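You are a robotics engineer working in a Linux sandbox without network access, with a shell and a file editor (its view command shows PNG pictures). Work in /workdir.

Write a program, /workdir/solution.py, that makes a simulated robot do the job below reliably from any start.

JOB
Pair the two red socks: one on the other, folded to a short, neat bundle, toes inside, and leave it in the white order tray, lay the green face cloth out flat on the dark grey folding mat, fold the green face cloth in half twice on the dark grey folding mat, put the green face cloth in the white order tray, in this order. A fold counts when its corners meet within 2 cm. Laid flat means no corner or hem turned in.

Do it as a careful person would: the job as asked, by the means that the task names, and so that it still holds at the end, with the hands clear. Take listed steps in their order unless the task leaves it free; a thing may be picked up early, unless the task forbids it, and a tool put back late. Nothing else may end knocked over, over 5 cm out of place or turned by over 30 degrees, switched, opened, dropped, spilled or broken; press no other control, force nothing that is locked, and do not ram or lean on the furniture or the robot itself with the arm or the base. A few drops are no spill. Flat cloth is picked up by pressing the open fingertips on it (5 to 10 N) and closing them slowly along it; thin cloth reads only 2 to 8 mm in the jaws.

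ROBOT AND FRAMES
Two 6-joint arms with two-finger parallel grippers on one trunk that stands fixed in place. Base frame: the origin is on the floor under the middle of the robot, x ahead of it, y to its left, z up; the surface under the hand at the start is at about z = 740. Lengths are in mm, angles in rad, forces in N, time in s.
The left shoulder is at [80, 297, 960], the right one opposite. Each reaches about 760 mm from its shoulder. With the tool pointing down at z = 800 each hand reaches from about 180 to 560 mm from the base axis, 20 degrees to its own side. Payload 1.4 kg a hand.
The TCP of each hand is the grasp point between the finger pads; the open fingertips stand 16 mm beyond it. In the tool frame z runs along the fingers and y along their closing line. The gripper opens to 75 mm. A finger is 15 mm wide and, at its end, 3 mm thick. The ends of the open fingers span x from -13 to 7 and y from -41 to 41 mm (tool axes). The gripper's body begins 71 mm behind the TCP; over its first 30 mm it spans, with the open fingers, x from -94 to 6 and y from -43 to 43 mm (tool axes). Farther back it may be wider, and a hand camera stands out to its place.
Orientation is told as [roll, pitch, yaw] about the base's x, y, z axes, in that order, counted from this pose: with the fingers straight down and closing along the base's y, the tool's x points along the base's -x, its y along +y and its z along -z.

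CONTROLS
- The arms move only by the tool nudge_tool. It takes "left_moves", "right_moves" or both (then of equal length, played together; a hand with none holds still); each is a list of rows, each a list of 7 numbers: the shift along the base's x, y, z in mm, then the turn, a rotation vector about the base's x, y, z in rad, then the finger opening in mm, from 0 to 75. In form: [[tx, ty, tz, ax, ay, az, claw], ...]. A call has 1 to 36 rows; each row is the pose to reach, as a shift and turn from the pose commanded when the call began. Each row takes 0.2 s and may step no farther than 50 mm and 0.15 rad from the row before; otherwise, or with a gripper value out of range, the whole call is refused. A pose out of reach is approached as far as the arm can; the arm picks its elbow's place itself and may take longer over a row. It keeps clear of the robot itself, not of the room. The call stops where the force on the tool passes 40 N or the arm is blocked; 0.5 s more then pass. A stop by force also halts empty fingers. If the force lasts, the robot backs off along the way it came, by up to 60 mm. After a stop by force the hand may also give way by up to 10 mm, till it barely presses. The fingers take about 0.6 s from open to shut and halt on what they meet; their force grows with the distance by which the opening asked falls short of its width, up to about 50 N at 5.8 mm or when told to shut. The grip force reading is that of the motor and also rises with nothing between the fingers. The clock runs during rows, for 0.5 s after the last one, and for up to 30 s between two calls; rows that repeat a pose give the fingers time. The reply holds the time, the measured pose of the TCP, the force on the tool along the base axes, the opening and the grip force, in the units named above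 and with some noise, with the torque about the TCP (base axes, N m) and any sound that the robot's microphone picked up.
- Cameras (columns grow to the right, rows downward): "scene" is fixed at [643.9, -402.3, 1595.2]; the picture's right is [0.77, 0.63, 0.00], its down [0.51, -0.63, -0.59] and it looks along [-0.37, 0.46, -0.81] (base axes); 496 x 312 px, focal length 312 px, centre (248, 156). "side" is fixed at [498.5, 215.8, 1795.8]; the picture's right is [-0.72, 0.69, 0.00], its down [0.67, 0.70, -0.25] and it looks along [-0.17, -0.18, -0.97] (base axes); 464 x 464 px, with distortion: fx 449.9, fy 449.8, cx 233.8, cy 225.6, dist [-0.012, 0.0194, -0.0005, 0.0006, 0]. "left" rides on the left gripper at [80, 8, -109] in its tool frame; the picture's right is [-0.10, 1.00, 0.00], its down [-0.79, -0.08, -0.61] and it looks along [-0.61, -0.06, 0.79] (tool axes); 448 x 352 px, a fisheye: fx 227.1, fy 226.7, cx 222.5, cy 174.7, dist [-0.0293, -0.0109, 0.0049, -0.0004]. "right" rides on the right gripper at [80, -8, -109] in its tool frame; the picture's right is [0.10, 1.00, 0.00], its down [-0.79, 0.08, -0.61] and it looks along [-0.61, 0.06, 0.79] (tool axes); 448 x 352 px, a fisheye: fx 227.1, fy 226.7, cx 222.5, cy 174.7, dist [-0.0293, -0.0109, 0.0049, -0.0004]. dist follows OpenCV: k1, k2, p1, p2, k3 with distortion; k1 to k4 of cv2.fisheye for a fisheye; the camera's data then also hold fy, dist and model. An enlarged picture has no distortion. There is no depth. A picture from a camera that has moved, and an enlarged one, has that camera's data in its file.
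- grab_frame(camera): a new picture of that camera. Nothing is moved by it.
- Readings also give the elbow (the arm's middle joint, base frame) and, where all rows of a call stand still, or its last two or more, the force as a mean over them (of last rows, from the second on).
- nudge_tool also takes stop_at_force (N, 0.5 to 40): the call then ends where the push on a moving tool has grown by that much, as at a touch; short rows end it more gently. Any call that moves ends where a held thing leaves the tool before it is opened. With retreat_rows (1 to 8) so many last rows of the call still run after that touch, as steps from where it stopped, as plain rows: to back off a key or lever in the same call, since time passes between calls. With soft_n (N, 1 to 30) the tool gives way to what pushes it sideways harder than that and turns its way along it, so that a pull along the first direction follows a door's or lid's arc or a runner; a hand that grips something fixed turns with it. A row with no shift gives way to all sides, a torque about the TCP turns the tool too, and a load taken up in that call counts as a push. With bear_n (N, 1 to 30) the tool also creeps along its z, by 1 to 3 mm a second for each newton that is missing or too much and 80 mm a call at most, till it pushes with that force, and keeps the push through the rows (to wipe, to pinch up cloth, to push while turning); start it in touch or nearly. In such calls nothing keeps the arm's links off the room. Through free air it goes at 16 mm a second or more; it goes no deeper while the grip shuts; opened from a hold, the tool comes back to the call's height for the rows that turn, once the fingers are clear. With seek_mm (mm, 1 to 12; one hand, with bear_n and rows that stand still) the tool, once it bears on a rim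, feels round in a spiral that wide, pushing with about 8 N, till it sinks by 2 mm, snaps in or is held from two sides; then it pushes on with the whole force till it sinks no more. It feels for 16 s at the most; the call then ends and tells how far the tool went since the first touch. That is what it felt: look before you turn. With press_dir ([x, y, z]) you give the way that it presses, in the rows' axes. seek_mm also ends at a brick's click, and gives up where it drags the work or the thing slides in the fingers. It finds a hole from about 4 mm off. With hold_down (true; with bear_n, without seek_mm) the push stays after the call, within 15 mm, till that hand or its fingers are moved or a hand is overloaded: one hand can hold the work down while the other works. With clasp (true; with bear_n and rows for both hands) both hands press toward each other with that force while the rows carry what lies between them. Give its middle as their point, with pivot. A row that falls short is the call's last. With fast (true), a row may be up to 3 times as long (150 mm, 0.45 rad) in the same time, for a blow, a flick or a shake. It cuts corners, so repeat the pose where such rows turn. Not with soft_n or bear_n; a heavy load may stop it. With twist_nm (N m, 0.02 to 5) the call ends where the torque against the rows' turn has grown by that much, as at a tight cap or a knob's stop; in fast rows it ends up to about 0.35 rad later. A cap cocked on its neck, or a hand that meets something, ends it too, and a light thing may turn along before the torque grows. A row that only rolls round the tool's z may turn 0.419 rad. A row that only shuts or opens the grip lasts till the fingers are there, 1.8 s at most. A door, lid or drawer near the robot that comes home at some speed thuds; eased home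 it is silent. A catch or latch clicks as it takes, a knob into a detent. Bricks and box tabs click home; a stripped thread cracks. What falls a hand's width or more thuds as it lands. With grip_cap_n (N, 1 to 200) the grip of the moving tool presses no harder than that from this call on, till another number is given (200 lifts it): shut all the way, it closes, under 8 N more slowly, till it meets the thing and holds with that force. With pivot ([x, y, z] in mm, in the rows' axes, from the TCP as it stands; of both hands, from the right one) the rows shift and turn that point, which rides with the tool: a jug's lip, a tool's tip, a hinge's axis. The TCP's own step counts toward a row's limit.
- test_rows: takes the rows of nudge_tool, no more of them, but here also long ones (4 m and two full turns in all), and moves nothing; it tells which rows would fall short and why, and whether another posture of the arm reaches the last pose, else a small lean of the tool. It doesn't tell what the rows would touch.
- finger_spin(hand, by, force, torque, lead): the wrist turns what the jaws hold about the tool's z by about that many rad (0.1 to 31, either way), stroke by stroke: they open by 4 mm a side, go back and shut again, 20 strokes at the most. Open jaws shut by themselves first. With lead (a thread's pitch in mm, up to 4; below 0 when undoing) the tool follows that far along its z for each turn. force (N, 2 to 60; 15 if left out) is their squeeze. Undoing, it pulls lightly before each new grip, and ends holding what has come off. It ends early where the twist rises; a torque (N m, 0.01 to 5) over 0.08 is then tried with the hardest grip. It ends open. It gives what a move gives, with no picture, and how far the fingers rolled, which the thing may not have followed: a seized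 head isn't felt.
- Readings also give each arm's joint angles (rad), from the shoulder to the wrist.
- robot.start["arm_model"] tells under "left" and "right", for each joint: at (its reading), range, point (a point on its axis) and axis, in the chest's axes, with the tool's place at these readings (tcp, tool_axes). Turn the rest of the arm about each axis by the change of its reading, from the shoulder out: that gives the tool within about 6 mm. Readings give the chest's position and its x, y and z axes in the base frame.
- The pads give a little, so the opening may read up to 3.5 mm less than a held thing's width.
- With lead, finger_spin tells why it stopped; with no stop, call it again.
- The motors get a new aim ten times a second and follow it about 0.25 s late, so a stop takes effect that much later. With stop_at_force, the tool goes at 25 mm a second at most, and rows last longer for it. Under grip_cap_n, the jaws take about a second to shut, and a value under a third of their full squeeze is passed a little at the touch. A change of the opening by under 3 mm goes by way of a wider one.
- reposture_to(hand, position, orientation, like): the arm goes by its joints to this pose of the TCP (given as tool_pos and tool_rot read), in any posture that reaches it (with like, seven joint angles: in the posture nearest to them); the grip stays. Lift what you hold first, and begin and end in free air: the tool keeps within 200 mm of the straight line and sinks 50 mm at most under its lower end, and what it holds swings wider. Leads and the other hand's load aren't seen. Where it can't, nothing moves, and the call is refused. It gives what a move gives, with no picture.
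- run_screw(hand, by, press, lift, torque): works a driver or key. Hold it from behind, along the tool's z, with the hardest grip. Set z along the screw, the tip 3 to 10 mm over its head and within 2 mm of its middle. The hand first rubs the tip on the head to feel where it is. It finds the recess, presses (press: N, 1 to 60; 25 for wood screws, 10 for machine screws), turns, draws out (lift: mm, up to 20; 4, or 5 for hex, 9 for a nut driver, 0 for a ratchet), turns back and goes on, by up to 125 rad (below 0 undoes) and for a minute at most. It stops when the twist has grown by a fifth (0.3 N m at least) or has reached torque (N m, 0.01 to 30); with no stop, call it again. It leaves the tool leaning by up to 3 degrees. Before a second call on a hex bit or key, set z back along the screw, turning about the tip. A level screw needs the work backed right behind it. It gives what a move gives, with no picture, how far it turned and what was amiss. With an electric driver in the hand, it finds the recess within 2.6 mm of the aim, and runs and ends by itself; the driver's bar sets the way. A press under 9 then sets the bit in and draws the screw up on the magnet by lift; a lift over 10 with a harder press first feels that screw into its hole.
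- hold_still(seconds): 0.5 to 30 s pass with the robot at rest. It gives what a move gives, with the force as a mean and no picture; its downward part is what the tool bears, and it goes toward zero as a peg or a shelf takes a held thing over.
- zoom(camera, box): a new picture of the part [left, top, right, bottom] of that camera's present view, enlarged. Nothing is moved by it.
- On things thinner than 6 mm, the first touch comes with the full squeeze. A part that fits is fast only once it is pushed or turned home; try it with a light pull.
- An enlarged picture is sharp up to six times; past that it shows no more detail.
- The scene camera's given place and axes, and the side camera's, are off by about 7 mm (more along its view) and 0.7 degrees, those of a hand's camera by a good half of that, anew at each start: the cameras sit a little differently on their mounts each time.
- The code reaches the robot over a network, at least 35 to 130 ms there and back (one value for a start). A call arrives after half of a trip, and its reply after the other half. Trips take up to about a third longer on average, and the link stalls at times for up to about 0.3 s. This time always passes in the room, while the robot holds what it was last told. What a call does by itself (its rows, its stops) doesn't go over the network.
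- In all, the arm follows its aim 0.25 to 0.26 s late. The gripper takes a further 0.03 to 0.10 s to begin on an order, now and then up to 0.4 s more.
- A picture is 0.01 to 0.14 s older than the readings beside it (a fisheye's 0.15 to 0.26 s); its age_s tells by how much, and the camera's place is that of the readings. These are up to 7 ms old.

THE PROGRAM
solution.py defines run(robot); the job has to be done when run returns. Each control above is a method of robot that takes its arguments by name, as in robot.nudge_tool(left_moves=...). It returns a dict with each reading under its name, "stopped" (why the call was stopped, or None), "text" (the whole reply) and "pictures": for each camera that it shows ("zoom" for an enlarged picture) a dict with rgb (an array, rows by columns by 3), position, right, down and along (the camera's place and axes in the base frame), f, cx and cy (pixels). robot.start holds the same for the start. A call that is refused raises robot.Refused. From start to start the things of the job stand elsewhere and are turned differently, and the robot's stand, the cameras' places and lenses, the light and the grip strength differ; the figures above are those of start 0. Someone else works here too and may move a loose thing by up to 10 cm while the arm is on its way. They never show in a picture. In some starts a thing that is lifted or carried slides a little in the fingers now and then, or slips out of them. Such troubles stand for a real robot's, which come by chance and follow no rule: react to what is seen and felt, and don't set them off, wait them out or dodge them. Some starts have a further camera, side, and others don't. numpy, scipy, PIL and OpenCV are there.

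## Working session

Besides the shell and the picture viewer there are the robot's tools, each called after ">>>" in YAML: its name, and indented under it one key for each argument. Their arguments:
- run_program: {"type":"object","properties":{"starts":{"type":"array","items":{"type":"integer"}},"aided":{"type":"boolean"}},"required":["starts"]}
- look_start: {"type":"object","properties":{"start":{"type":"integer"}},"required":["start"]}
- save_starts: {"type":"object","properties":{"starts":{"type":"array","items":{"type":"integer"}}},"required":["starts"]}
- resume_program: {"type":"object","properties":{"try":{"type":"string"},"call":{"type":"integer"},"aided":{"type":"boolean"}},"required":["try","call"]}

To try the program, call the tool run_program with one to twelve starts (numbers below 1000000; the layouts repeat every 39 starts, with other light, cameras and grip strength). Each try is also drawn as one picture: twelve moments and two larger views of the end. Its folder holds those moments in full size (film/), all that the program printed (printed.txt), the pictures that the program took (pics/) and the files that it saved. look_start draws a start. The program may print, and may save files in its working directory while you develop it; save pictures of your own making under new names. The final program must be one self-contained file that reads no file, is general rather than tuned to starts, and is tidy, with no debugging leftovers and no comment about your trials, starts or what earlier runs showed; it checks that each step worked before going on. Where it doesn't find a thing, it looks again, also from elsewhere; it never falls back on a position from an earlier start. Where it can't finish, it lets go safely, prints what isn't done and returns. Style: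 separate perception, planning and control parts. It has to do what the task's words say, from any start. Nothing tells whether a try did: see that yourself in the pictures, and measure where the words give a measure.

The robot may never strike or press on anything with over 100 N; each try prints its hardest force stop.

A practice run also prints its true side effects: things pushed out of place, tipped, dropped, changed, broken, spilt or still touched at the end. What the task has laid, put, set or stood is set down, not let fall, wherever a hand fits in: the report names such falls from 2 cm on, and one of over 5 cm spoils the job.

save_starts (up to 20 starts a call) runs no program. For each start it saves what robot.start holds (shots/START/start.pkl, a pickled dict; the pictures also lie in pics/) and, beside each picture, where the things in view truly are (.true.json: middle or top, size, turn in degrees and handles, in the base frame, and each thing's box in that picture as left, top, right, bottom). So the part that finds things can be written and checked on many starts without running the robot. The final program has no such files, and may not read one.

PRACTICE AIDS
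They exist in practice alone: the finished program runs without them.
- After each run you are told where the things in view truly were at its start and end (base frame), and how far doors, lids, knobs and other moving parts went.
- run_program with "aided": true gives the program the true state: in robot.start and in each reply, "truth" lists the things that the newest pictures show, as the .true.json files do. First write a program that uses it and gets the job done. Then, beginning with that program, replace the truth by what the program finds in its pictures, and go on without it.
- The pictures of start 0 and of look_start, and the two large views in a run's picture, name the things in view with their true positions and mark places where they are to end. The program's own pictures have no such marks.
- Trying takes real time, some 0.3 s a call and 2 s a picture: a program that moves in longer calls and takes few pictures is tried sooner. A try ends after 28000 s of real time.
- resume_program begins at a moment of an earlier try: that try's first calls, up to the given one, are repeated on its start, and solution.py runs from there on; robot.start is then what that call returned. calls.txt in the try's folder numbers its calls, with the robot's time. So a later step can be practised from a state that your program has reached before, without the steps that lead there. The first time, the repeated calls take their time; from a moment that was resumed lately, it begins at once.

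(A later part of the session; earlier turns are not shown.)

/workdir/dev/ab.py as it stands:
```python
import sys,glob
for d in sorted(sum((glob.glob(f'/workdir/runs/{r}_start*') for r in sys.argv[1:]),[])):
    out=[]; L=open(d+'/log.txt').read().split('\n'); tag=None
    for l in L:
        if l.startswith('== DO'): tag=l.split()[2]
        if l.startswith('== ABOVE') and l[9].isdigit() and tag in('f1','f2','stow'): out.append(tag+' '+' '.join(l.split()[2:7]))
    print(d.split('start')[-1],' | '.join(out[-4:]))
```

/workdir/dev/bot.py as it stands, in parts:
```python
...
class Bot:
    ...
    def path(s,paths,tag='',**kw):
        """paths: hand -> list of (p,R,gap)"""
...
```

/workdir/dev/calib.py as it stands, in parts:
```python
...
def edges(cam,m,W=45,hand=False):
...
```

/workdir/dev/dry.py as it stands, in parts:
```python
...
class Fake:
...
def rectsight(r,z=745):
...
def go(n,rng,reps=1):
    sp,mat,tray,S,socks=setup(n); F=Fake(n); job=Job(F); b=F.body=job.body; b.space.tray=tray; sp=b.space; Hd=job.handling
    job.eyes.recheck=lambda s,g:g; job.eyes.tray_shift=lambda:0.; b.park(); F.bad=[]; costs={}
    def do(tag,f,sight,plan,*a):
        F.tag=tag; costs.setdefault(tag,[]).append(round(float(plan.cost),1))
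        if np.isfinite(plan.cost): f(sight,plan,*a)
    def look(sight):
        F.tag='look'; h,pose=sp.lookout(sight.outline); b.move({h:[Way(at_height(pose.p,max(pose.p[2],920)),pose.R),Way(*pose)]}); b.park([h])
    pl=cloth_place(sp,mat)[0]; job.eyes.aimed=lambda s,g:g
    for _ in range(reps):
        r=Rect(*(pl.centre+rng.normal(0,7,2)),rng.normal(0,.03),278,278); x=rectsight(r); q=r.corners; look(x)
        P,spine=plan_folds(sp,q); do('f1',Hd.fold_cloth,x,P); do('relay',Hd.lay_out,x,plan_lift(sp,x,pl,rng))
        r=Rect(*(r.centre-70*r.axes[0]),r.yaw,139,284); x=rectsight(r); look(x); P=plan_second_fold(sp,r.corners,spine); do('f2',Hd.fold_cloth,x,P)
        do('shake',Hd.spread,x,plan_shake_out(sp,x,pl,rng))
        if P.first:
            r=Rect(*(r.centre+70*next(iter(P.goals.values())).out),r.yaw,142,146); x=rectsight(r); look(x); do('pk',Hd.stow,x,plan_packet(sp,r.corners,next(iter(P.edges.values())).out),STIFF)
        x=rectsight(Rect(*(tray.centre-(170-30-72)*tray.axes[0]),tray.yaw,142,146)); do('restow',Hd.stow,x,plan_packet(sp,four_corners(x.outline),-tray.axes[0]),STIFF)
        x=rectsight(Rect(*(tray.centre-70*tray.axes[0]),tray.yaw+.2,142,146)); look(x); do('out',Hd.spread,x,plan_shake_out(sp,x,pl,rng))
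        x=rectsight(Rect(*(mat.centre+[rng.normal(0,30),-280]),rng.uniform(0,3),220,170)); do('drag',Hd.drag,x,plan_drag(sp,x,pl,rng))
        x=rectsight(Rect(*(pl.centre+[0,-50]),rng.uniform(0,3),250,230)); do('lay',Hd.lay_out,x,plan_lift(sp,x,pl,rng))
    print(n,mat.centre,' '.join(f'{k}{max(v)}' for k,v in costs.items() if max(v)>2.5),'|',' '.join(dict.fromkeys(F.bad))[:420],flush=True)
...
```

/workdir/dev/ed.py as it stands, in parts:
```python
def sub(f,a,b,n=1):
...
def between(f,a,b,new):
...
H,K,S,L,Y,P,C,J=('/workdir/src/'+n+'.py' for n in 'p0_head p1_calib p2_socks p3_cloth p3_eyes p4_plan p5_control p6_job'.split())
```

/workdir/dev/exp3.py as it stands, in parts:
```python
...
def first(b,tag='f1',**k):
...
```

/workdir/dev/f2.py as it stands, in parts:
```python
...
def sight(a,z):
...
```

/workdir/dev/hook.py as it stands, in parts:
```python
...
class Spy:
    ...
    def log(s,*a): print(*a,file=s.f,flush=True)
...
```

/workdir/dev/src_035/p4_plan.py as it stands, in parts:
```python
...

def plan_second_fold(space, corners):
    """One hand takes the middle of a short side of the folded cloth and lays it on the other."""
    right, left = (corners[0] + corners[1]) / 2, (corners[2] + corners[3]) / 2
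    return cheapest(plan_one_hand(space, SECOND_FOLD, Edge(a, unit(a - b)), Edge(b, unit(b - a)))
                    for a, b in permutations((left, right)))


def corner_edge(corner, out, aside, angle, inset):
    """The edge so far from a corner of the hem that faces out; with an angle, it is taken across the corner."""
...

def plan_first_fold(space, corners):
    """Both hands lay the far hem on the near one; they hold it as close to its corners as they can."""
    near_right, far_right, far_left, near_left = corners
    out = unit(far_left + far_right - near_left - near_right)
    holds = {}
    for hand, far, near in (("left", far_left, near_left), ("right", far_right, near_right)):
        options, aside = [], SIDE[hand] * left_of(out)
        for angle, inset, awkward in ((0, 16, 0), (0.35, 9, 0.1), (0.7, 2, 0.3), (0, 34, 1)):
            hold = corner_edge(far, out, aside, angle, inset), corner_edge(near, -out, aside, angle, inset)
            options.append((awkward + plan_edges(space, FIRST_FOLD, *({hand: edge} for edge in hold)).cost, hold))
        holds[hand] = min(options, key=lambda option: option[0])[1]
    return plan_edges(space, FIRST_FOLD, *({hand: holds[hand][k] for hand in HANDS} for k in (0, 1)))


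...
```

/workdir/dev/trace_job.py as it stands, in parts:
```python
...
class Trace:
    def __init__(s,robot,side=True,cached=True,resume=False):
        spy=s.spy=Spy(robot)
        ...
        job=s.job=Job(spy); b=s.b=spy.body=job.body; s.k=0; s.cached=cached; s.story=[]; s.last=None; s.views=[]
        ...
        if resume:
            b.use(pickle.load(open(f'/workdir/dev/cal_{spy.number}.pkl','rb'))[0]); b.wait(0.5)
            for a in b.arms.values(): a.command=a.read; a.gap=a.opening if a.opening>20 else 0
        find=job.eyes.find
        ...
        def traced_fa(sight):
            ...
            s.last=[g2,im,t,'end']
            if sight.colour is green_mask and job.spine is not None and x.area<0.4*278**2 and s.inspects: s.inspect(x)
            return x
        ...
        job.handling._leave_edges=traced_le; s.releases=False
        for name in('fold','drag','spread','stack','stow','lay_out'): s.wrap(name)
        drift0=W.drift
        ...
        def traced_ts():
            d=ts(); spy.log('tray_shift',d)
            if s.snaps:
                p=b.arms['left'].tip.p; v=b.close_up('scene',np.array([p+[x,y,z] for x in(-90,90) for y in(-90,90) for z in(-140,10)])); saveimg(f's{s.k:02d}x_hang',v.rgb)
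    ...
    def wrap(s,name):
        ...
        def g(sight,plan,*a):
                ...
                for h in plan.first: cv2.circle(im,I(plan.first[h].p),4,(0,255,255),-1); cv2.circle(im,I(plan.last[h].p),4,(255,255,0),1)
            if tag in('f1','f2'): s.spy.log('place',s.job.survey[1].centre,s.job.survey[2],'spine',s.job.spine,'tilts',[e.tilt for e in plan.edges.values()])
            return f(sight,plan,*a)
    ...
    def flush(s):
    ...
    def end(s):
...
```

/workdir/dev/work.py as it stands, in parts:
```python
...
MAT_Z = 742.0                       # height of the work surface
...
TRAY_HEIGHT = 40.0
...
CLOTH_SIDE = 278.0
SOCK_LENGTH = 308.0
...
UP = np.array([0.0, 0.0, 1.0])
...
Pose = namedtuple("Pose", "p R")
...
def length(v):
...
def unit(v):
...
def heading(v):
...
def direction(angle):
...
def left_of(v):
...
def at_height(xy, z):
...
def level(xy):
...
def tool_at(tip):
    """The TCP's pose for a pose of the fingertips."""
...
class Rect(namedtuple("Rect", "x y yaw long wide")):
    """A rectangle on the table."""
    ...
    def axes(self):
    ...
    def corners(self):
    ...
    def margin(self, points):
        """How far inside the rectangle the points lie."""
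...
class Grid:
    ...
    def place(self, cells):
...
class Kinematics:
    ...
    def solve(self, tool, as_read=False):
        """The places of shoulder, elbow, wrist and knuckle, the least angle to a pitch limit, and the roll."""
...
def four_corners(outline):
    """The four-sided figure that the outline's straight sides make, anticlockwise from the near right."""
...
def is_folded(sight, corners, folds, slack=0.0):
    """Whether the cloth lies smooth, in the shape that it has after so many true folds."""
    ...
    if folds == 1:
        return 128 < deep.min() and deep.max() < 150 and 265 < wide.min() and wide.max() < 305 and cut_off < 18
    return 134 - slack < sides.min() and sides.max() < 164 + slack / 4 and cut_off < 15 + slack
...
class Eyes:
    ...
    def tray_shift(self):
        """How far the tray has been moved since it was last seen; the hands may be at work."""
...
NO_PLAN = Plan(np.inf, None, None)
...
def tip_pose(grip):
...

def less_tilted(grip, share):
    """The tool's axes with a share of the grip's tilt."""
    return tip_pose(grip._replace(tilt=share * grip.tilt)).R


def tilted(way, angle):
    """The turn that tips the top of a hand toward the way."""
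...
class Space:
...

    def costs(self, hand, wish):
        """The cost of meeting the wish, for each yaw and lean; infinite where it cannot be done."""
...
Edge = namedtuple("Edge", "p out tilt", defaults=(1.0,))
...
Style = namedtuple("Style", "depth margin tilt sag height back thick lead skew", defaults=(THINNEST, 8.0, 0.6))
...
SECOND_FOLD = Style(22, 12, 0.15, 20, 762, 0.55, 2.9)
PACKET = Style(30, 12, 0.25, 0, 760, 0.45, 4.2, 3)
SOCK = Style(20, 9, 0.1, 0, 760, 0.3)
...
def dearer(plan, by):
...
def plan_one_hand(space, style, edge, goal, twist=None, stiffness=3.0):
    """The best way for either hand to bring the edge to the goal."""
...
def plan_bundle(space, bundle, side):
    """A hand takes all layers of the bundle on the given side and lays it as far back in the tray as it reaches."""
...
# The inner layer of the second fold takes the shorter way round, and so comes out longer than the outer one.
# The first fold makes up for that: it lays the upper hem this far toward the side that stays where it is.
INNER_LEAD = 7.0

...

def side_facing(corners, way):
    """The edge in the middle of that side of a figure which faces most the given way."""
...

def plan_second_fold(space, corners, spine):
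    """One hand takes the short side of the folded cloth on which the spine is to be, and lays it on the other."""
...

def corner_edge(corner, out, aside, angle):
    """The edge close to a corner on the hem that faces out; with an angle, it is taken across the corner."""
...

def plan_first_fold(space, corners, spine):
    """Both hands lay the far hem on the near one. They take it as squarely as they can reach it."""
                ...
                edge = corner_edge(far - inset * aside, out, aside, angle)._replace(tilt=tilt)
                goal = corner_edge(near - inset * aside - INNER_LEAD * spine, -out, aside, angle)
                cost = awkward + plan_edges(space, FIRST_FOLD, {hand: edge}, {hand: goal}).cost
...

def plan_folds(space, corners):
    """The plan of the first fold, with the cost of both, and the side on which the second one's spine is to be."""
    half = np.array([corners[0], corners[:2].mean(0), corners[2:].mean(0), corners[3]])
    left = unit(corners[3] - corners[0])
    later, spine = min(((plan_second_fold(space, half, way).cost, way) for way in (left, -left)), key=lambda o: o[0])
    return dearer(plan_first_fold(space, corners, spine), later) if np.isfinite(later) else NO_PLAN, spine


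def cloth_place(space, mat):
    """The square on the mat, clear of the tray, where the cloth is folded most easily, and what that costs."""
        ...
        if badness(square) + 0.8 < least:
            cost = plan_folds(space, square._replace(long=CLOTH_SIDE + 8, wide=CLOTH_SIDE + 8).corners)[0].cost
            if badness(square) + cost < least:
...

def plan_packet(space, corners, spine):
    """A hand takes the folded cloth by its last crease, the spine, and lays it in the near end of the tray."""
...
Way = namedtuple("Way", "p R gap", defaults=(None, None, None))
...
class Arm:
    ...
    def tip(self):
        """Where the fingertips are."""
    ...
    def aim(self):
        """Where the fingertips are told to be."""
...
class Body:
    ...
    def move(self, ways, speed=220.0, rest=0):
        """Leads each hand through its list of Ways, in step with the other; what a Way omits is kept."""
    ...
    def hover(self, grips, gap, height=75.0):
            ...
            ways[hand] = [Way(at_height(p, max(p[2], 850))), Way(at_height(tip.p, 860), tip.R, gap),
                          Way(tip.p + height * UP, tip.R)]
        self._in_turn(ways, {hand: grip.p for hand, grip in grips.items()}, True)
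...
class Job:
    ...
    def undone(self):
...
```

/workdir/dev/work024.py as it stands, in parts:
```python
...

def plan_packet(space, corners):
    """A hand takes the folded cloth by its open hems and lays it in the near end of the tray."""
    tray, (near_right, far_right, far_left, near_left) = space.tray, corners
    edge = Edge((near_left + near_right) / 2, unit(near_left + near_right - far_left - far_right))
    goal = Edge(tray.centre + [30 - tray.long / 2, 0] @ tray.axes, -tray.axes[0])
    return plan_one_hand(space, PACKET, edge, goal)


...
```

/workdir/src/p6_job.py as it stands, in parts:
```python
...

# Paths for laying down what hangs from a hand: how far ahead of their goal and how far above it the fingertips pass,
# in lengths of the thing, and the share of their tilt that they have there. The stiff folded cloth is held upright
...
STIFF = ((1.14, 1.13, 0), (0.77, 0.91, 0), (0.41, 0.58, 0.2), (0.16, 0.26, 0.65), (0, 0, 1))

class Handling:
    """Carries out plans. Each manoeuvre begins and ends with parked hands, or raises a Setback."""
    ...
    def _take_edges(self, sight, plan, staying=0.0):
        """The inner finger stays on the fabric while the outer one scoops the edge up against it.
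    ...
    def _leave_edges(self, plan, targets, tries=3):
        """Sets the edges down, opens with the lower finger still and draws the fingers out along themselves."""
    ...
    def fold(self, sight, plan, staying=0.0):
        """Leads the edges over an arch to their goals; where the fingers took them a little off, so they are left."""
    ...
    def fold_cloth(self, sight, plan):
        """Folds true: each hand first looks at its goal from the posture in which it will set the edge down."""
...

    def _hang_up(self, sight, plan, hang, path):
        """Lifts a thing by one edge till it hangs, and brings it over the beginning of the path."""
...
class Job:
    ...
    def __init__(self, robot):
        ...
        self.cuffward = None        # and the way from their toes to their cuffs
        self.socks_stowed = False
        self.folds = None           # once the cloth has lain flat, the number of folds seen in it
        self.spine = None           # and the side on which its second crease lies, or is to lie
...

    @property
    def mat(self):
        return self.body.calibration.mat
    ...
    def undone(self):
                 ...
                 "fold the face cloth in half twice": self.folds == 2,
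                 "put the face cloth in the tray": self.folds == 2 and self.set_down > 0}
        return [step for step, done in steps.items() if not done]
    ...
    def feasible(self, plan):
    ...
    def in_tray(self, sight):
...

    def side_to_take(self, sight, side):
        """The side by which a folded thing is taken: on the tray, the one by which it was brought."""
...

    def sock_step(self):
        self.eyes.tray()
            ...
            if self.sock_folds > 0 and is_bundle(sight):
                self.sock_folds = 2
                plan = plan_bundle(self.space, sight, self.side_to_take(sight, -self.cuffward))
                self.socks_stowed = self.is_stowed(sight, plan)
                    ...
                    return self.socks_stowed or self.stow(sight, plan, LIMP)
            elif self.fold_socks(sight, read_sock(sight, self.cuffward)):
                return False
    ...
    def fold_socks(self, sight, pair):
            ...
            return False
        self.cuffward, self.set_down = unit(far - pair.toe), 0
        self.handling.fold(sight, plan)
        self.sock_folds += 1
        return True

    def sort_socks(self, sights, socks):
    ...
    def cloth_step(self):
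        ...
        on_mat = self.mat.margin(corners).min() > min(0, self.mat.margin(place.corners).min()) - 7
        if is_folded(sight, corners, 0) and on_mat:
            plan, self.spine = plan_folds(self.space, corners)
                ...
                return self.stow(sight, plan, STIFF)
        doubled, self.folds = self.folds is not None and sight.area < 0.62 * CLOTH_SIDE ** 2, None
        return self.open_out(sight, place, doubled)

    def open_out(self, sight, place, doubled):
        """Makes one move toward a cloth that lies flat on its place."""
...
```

```bash
cd /workdir && rm -rf dev/src_044 && cp -r src dev/src_044 && python - <<'E'
import sys; sys.path.insert(0,'/workdir/dev')
from ed import *
# ---- planning
sub(P,"PACKET = Style(30, 12, 0.25, 0, 760, 0.45, 4.2, 3)","PACKET = Style(43, 10, 0.25, 0, 760, 0.45, 4.2, 3)")
sub(P,'''    def costs(self, hand, wish):''','''    def relaxed(self, hand, tip):
        """The pose's point, or one nearer to the shoulder where the arm is bent enough for its readings to be true."""
        chain = self.chains[hand]
        points = tip.p + np.outer(np.arange(0, 41, 5), unit((chain.base - tip.p) * [1, 1, 0]))
        return points[np.minimum(chain.solve(tool_at(Pose(points, tip.R)))[1], 0.28).argmax()]

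    def costs(self, hand, wish):''')
sub(P,'''def less_tilted(grip, share):
    """The tool's axes with a share of the grip's tilt."""
    return tip_pose(grip._replace(tilt=share * grip.tilt)).R


''','')
sub(P,'''# The first fold makes up for that: it lays the upper hem this far toward the side that stays where it is.
INNER_LEAD = 7.0''','''# The first fold makes up for that: it lays the upper hem this far toward the right side, which stays where it is.
INNER_LEAD = 8.0''')
between(P,'def plan_second_fold','def corner_edge','''def plan_second_fold(space, corners):
    """One hand lays the left short side on the right one, so that the crease, the spine, faces the tray."""
    taken, other = corners[2:].mean(0), corners[:2].mean(0)
    out = unit(taken - other)
    return plan_one_hand(space, SECOND_FOLD, Edge(taken, out), Edge(other + INNER_LEAD / 3 * out, -out))


''')
between(P,'def side_facing','def plan_second_fold','')
sub(P,'def plan_first_fold(space, corners, spine):','def plan_first_fold(space, corners):')
sub(P,'near - inset * aside - INNER_LEAD * spine,','near - inset * aside - INNER_LEAD * left_of(out),')
between(P,'def plan_folds','def cloth_place','''def plan_folds(space, corners):
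    """The plan of the first fold, with the cost of both."""
    half = np.array([corners[0], corners[:2].mean(0), corners[2:].mean(0), corners[3]])
    later = plan_second_fold(space, half).cost
    return dearer(plan_first_fold(space, corners), later) if np.isfinite(later) else NO_PLAN


''')
sub(P,'wide=CLOTH_SIDE + 8).corners)[0].cost','wide=CLOTH_SIDE + 8).corners).cost')
between(P,'def plan_packet',None,'''def plan_packet(space, corners):
    """A hand takes the folded cloth by its spine, toward the loose hems, and draws it across the tray's near end."""
    tray, along = space.tray, unit(corners[2] - corners[3])
    edge = Edge(corners[2:].mean(0) - 22 * along, left_of(along))
    goal = Edge(tray.centre + [84 - tray.long / 2, tray.wide / 2 - 28] @ tray.axes, tray.axes[1])
    return plan_one_hand(space, PACKET, edge, goal, wrap(heading(goal.out) - heading(edge.out)))
''')
# ---- control
sub(C,'''                          Way(tip.p + height * UP, tip.R)]''','''                          Way(self.space.relaxed(hand, Pose(tip.p + height * UP, tip.R)), tip.R)]''')
between(J,'# Paths for laying down','class Handling','''# The way of the folded cloth over the tray's rim: how far short of their goal and how high the fingertips pass.
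OVER_THE_RIM = ((207, 88), (133, 92), (82, 78), (37, 55), (0, 26))


''')
between(J,'    def _hang_up(','\n\n# =====','''    def draw_in(self, sight, plan):
        """Draws the folded cloth over the rim into the tray. Its open end trails all the way and cannot curl under."""
        (hand, first), (last,) = *plan.first.items(), plan.last.values()
        onward = level(plan.goals[hand].out)
        points = [at_height(last.p - short * onward, MAT_Z + height) for short, height in OVER_THE_RIM
                  if short <= max(0, (last.p - first.p) @ onward - 20)]
        self._take_edges(sight, plan)
        self.body.move({hand: [Way(points[0], tip_pose(last).R)]}, speed=110, rest=1)
        shift = self.eyes.tray_shift()
        self.body.move({hand: [Way(point + shift) for point in points]}, speed=110, rest=1)
        self._leave_edges(plan, {hand: last.p + shift})

    def _hang_up(self, sight, plan, hang):
        """Lifts a thing by one edge till it hangs, and brings it over the place where its far end is to lie."""
        (hand, first), (last,) = *plan.first.items(), plan.last.values()
        inward, ahead = level(sight.centre - first.p[:2]), -level(plan.goals[hand].out)
        over = MAT_Z + TRAY_HEIGHT + hang + 35
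        self._take_edges(sight, plan)
        self.body.move({hand: [Way(first.p + inward + 0.8 * hang * UP), Way(at_height(first.p + 1.6 * inward, over)),
                               Way(at_height(last.p + hang * ahead, over), tip_pose(last).R)]}, speed=130, rest=1)

    def _lay_down(self, plan, hang, shift=0.0):
        """Lowers a hanging thing on its far end and lays it down from there."""
        (hand, last), = plan.last.items()
        target, ahead = last.p + shift, -level(plan.goals[hand].out)
        points = [target + hang * (on * ahead + up * UP) + 8 * UP for on, up in ((1, 0.9), (0.25, 0.17), (0, 0))]
        points.insert(0, at_height(points[0], self.body.arms[hand].aim.p[2]))
        self.body.move({hand: [Way(point) for point in points]}, speed=110, rest=1)
        self._leave_edges(plan, {hand: target})

    def spread(self, sight, plan):
        """Hangs a sock or the cloth up by one point, so that it falls open, and lays it down at full length."""
        self._hang_up(sight, plan, SOCK_LENGTH - 40)
        self._lay_down(plan, SOCK_LENGTH - 40)

    def stow(self, sight, plan):
        """Carries the bundle, hanging by one side, to the tray, which may have been moved meanwhile."""
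        (hand, first), = plan.first.items()
        hang = ((first.p[:2] - sight.points) @ plan.edges[hand].out).max()
        self._hang_up(sight, plan, hang)
        self._lay_down(plan, hang, self.eyes.tray_shift())
''')
# ---- job
between(J,'        self.socks_stowed = False\n','    @property\n    def mat','''        self.held_side = None       # the side by which the bundle was last brought to the tray
        self.set_down = False       # and whether it was set down there, rather than lost on the way
        self.socks_stowed = False
        self.survey = None          # the tray as it stood when the cloth's place was chosen, that place and its cost
        self.lenience = 0.5         # how much more awkward than there the folds may be where the cloth has come to lie
        self.lead = np.zeros(3)     # the shift and turn by which it is laid off that place, so as to come to lie on it
        self.folds = None           # once the cloth has lain flat, the number of folds seen in it
        self.cloth_stowed = False

''')
sub(J,'"put the face cloth in the tray": self.folds == 2 and self.set_down > 0}','"put the face cloth in the tray": self.cloth_stowed}')
between(J,'    def side_to_take','    def sock_step','')
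between(J,'                self.sock_folds = 2\n','            elif self.fold_socks','''                if self.stow_socks(sight):
                    return self.socks_stowed
''')
sub(J,'''        self.cuffward, self.set_down = unit(far - pair.toe), 0
        self.handling.fold(sight, plan)
        self.sock_folds += 1
        return True
''','''        self.cuffward, self.set_down = unit(far - pair.toe), False
        self.handling.fold(sight, plan)
        self.sock_folds += 1
        return True

    def stow_socks(self, bundle):
        """Lays the bundle in the tray, unless it has been set down there. Says whether either is so."""
        brought = self.held_side is not None and self.space.tray.margin(bundle.centre) > 0
        self.sock_folds, plan = 2, plan_bundle(self.space, bundle, self.held_side if brought else -self.cuffward)
        self.socks_stowed = self.in_tray(bundle) and (self.set_down or not self.feasible(plan))
        if self.socks_stowed or not self.feasible(plan):
            return self.socks_stowed
        (_, self.held_side, _), = plan.goals.values()
        self.handling.stow(bundle, plan)
        self.set_down = True
        return True
''')
between(J,'        if is_folded(sight, corners, 0) and on_mat:','        doubled, self.folds','''        if is_folded(sight, corners, 0):
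            plan = plan_folds(self.space, corners) if on_mat else NO_PLAN
            if self.feasible(plan) and plan.cost < ease + self.lenience:
                self.folds = 0
                return self.handling.fold_cloth(sight, plan)
            miss = np.r_[corners.mean(0) - place.centre, heading(corners[1] - corners[0]) - place.yaw]
            self.lead = np.clip(self.lead - 0.6 * miss * (length(miss[:2]) < 25), [-8, -12, -0.06], [8, 12, 0.06])
            self.lenience += 0.4 * on_mat
        elif self.folds in (0, 1) and is_folded(sight, corners, 1):
            self.folds, plan = 1, plan_second_fold(self.space, corners)
            if self.feasible(plan):
                return self.handling.fold_cloth(sight, plan)
        elif self.folds in (1, 2) and is_folded(sight, corners, 2, 5 * (self.folds == 2)):
            self.folds, self.cloth_stowed, plan = 2, self.in_tray(sight), plan_packet(self.space, corners)
            if self.cloth_stowed or self.feasible(plan):
                return self.cloth_stowed or self.handling.draw_in(sight, plan)
''')
sub(J,'return self.open_out(sight, place, doubled)','return self.open_out(sight, Rect(*(place[:3] + self.lead), *place[3:]), doubled)')
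sub(L,'and wide.max() < 305 and cut_off < 18','and wide.max() < 303 and cut_off < 14')
# ---- dev harness
f='/workdir/dev/trace_job.py'
sub(f,"job.spine is not None and x.area","job.folds==2 and x.area")
sub(f,"'stack','stow','lay_out')","'stack','stow','lay_out','draw_in')")
sub(f,"s.job.survey[2],'spine',s.job.spine,","s.job.survey[2],'lead',s.job.lead*[1,1,57],")
sub(f,"            if s.snaps:","            if s.snaps and job.folds is None:")
f='/workdir/dev/dry.py'
sub(f,"P,spine=plan_folds(sp,q)","P=plan_folds(sp,q)"); sub(f,"plan_second_fold(sp,r.corners,spine)","plan_second_fold(sp,r.corners)")
sub(f,"Hd.stow,x,plan_packet(sp,r.corners,next(iter(P.edges.values())).out),STIFF)","Hd.draw_in,x,plan_packet(sp,r.corners))")
between(f,"        x=rectsight(Rect(*(tray.centre-(170-30-72)","        x=rectsight(Rect(*(tray.centre-70*tray","        x=rectsight(Rect(*(tray.centre-70*tray.axes[0]-50*tray.axes[1]),tray.yaw,142,146)); do('restow',Hd.draw_in,x,plan_packet(sp,four_corners(x.outline)))\n        x=rectsight(Rect(*(mat.centre+[-50,-10]),1.2,115,92)); P=plan_bundle(sp,x,-direction(1.2)); do('bundle',Hd.stow,x,P); g=P.goals['left']; costs['back']=[round(float((g.p-55*g.out-tray.centre)@tray.axes[0]))]\n")
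sub('/workdir/dev/ab.py',"('f1','f2','stow')","('f1','f2','draw_in')")
E
bash dev/build.sh; sed -n '/def sock_step/,/def sort_socks/p' src/p6_job.py; (python dev/dry.py $(seq -s, 0 19) > /tmp/a.txt 2>&1 &  python dev/dry.py $(seq -s, 20 38) > /tmp/b.txt 2>&1; wait); cat /tmp/a.txt /tmp/b.txt | cut -c1-260
```

```text
    def sock_step(self):
        self.eyes.tray()
        sights = self.eyes.find(red_mask, "the socks", MAT_Z + 6 + 3.5 * (self.sock_folds or 0))
        together = len(sights) == 1 and self.sock_folds is not None
        if together:
            sight = sights[0] = self.eyes.from_above(sights[0])
            if self.sock_folds > 0 and is_bundle(sight):
                if self.stow_socks(sight):
                    return self.socks_stowed
            elif self.fold_socks(sight, read_sock(sight, self.cuffward)):
                return False
        self.sock_folds, self.cuffward = 0 if together else None, None
        socks = [read_sock(sight) for sight in sights]
        if len(socks) == 2 and all(map(is_flat_sock, sights, socks)):
            plan, lower = plan_stack(self.space, socks)
            if self.feasible(plan):
                self.sock_folds, self.cuffward = 0, unit(lower.cuff - lower.toe)
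                return self.handling.stack(sights[socks[0] is lower], plan, lower.bulge)
        return self.sort_socks(sights, socks)

    def fold_socks(self, sight, pair):
        """Makes the next fold, of the toes first and then of the cuffs. Says whether the pair lay fit for one."""
        if is_pair(sight, pair, 0):
            self.sock_folds, plan, far = 0, plan_toe_fold(self.space, pair), pair.cuff
        elif self.cuffward is not None and self.sock_folds < 2 and is_pair(sight, pair, 1):
            self.sock_folds, plan, far = 1, plan_cuff_fold(self.space, pair), pair.at(0.45 * pair.size)[0]
        else:
            return False
        if not self.feasible(plan):
            return False
        self.cuffward, self.set_down = unit(far - pair.toe), False
        self.handling.fold(sight, plan)
        self.sock_folds += 1
        return True

    def stow_socks(self, bundle):
        """Lays the bundle in the tray, unless it has been set down there. Says whether either is so."""
        brought = self.held_side is not None and self.space.tray.margin(bundle.centre) > 0
        self.sock_folds, plan = 2, plan_bundle(self.space, bundle, self.held_side if brought else -self.cuffward)
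        self.socks_stowed = self.in_tray(bundle) and (self.set_down or not self.feasible(plan))
        if self.socks_stowed or not self.feasible(plan):
            return self.socks_stowed
        (_, self.held_side, _), = plan.goals.values()
        self.handling.stow(bundle, plan)
        self.set_down = True
        return True

    def sort_socks(self, sights, socks):
Still running in the background as job /tmp/bash_jobs.1000/98ac8c3fbf1d (pid 7190).
```

```bash
cat /tmp/a.txt /tmp/b.txt | cut -c1-230
```

```text
0 [350. 130.] back95 | 
1 [500. -70.] back93 | 
2 [450. -20.] back95 | 
3 [350.  80.] back95 | 
4 [400.  80.] bundle2.6 back33 | 
5 [500.  30.] back93 | 
6 [450.  80.] f13.0 f2inf back95 | f1:l bench-2@[557. 216. 733.]row2of3
7 [350.  80.] back95 | 
8 [500. -20.] back93 | 
9 [500.  80.] back95 | drag:l slack0.02@[ 402. -186.  762.]
10 [450. -20.] back95 | 
11 [450. 130.] back93 | 
12 [500. 130.] back95 | f1:l bench-2@[563. 265. 733.]row3of4
13 [450.  80.] back95 | 
14 [400. 130.] back95 | 
15 [400.  80.] back93 | 
16 [450. -20.] back95 | 
17 [500.  30.] back95 | f2:r bench2@[368. 149. 729.]row2of3
18 [500.  30.] back95 | 
19 [500.  30.] back95 | 
20 [350. -70.] back95 | 
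21 [350. -70.] back93 | 
22 [500. 130.] back93 | 
23 [450.  30.] back95 | 
24 [400. -20.] back95 | 
25 [450. 130.] back95 | 
26 [450.  80.] back95 | 
27 [450.  80.] back95 | 
28 [500.  30.] back95 | 
29 [500. -70.] back93 | f1:l bench-6@[559.  72. 728.]row2of3
30 [400. -20.] back95 | 
31 [450. 130.] back95 | 
32 [350.  80.] back95 | f2:r bench-1@[314. 188. 728.]row2of3
33 [400.  80.] back95 | 
34 [400.  80.] back95 | 
35 [450. -20.] back95 | 
36 [500. -70.] back93 | 
37 [500. -20.] back93 | f1:l bench-6@[572. 105. 728.]row2of3
38 [350. 130.] back95 | 
```

```bash
cd /workdir && cat > dev/sol_job.py <<'E'
import sys; sys.path.insert(0,'/workdir/dev')
from trace_job import *
def run(robot):
    n=Spy(robot).number
    T=Trace(robot,side=n%4!=2,cached=False); T.limit=3300; job=T.job
    try: job.do(); T.story.append('OK')
    except Unfinished as e: T.story.append(f'FAIL({e}) {job.undone()}')
    except Exception: T.spy.log(traceback.format_exc()); T.story.append('CRASH')
    pickle.dump((T.b.calibration,None),open(f'/workdir/dev/cal_{n}.pkl','wb')); T.flush(); T.end()
E
cp dev/sol_job.py solution.py
```

```text
(no output)
```

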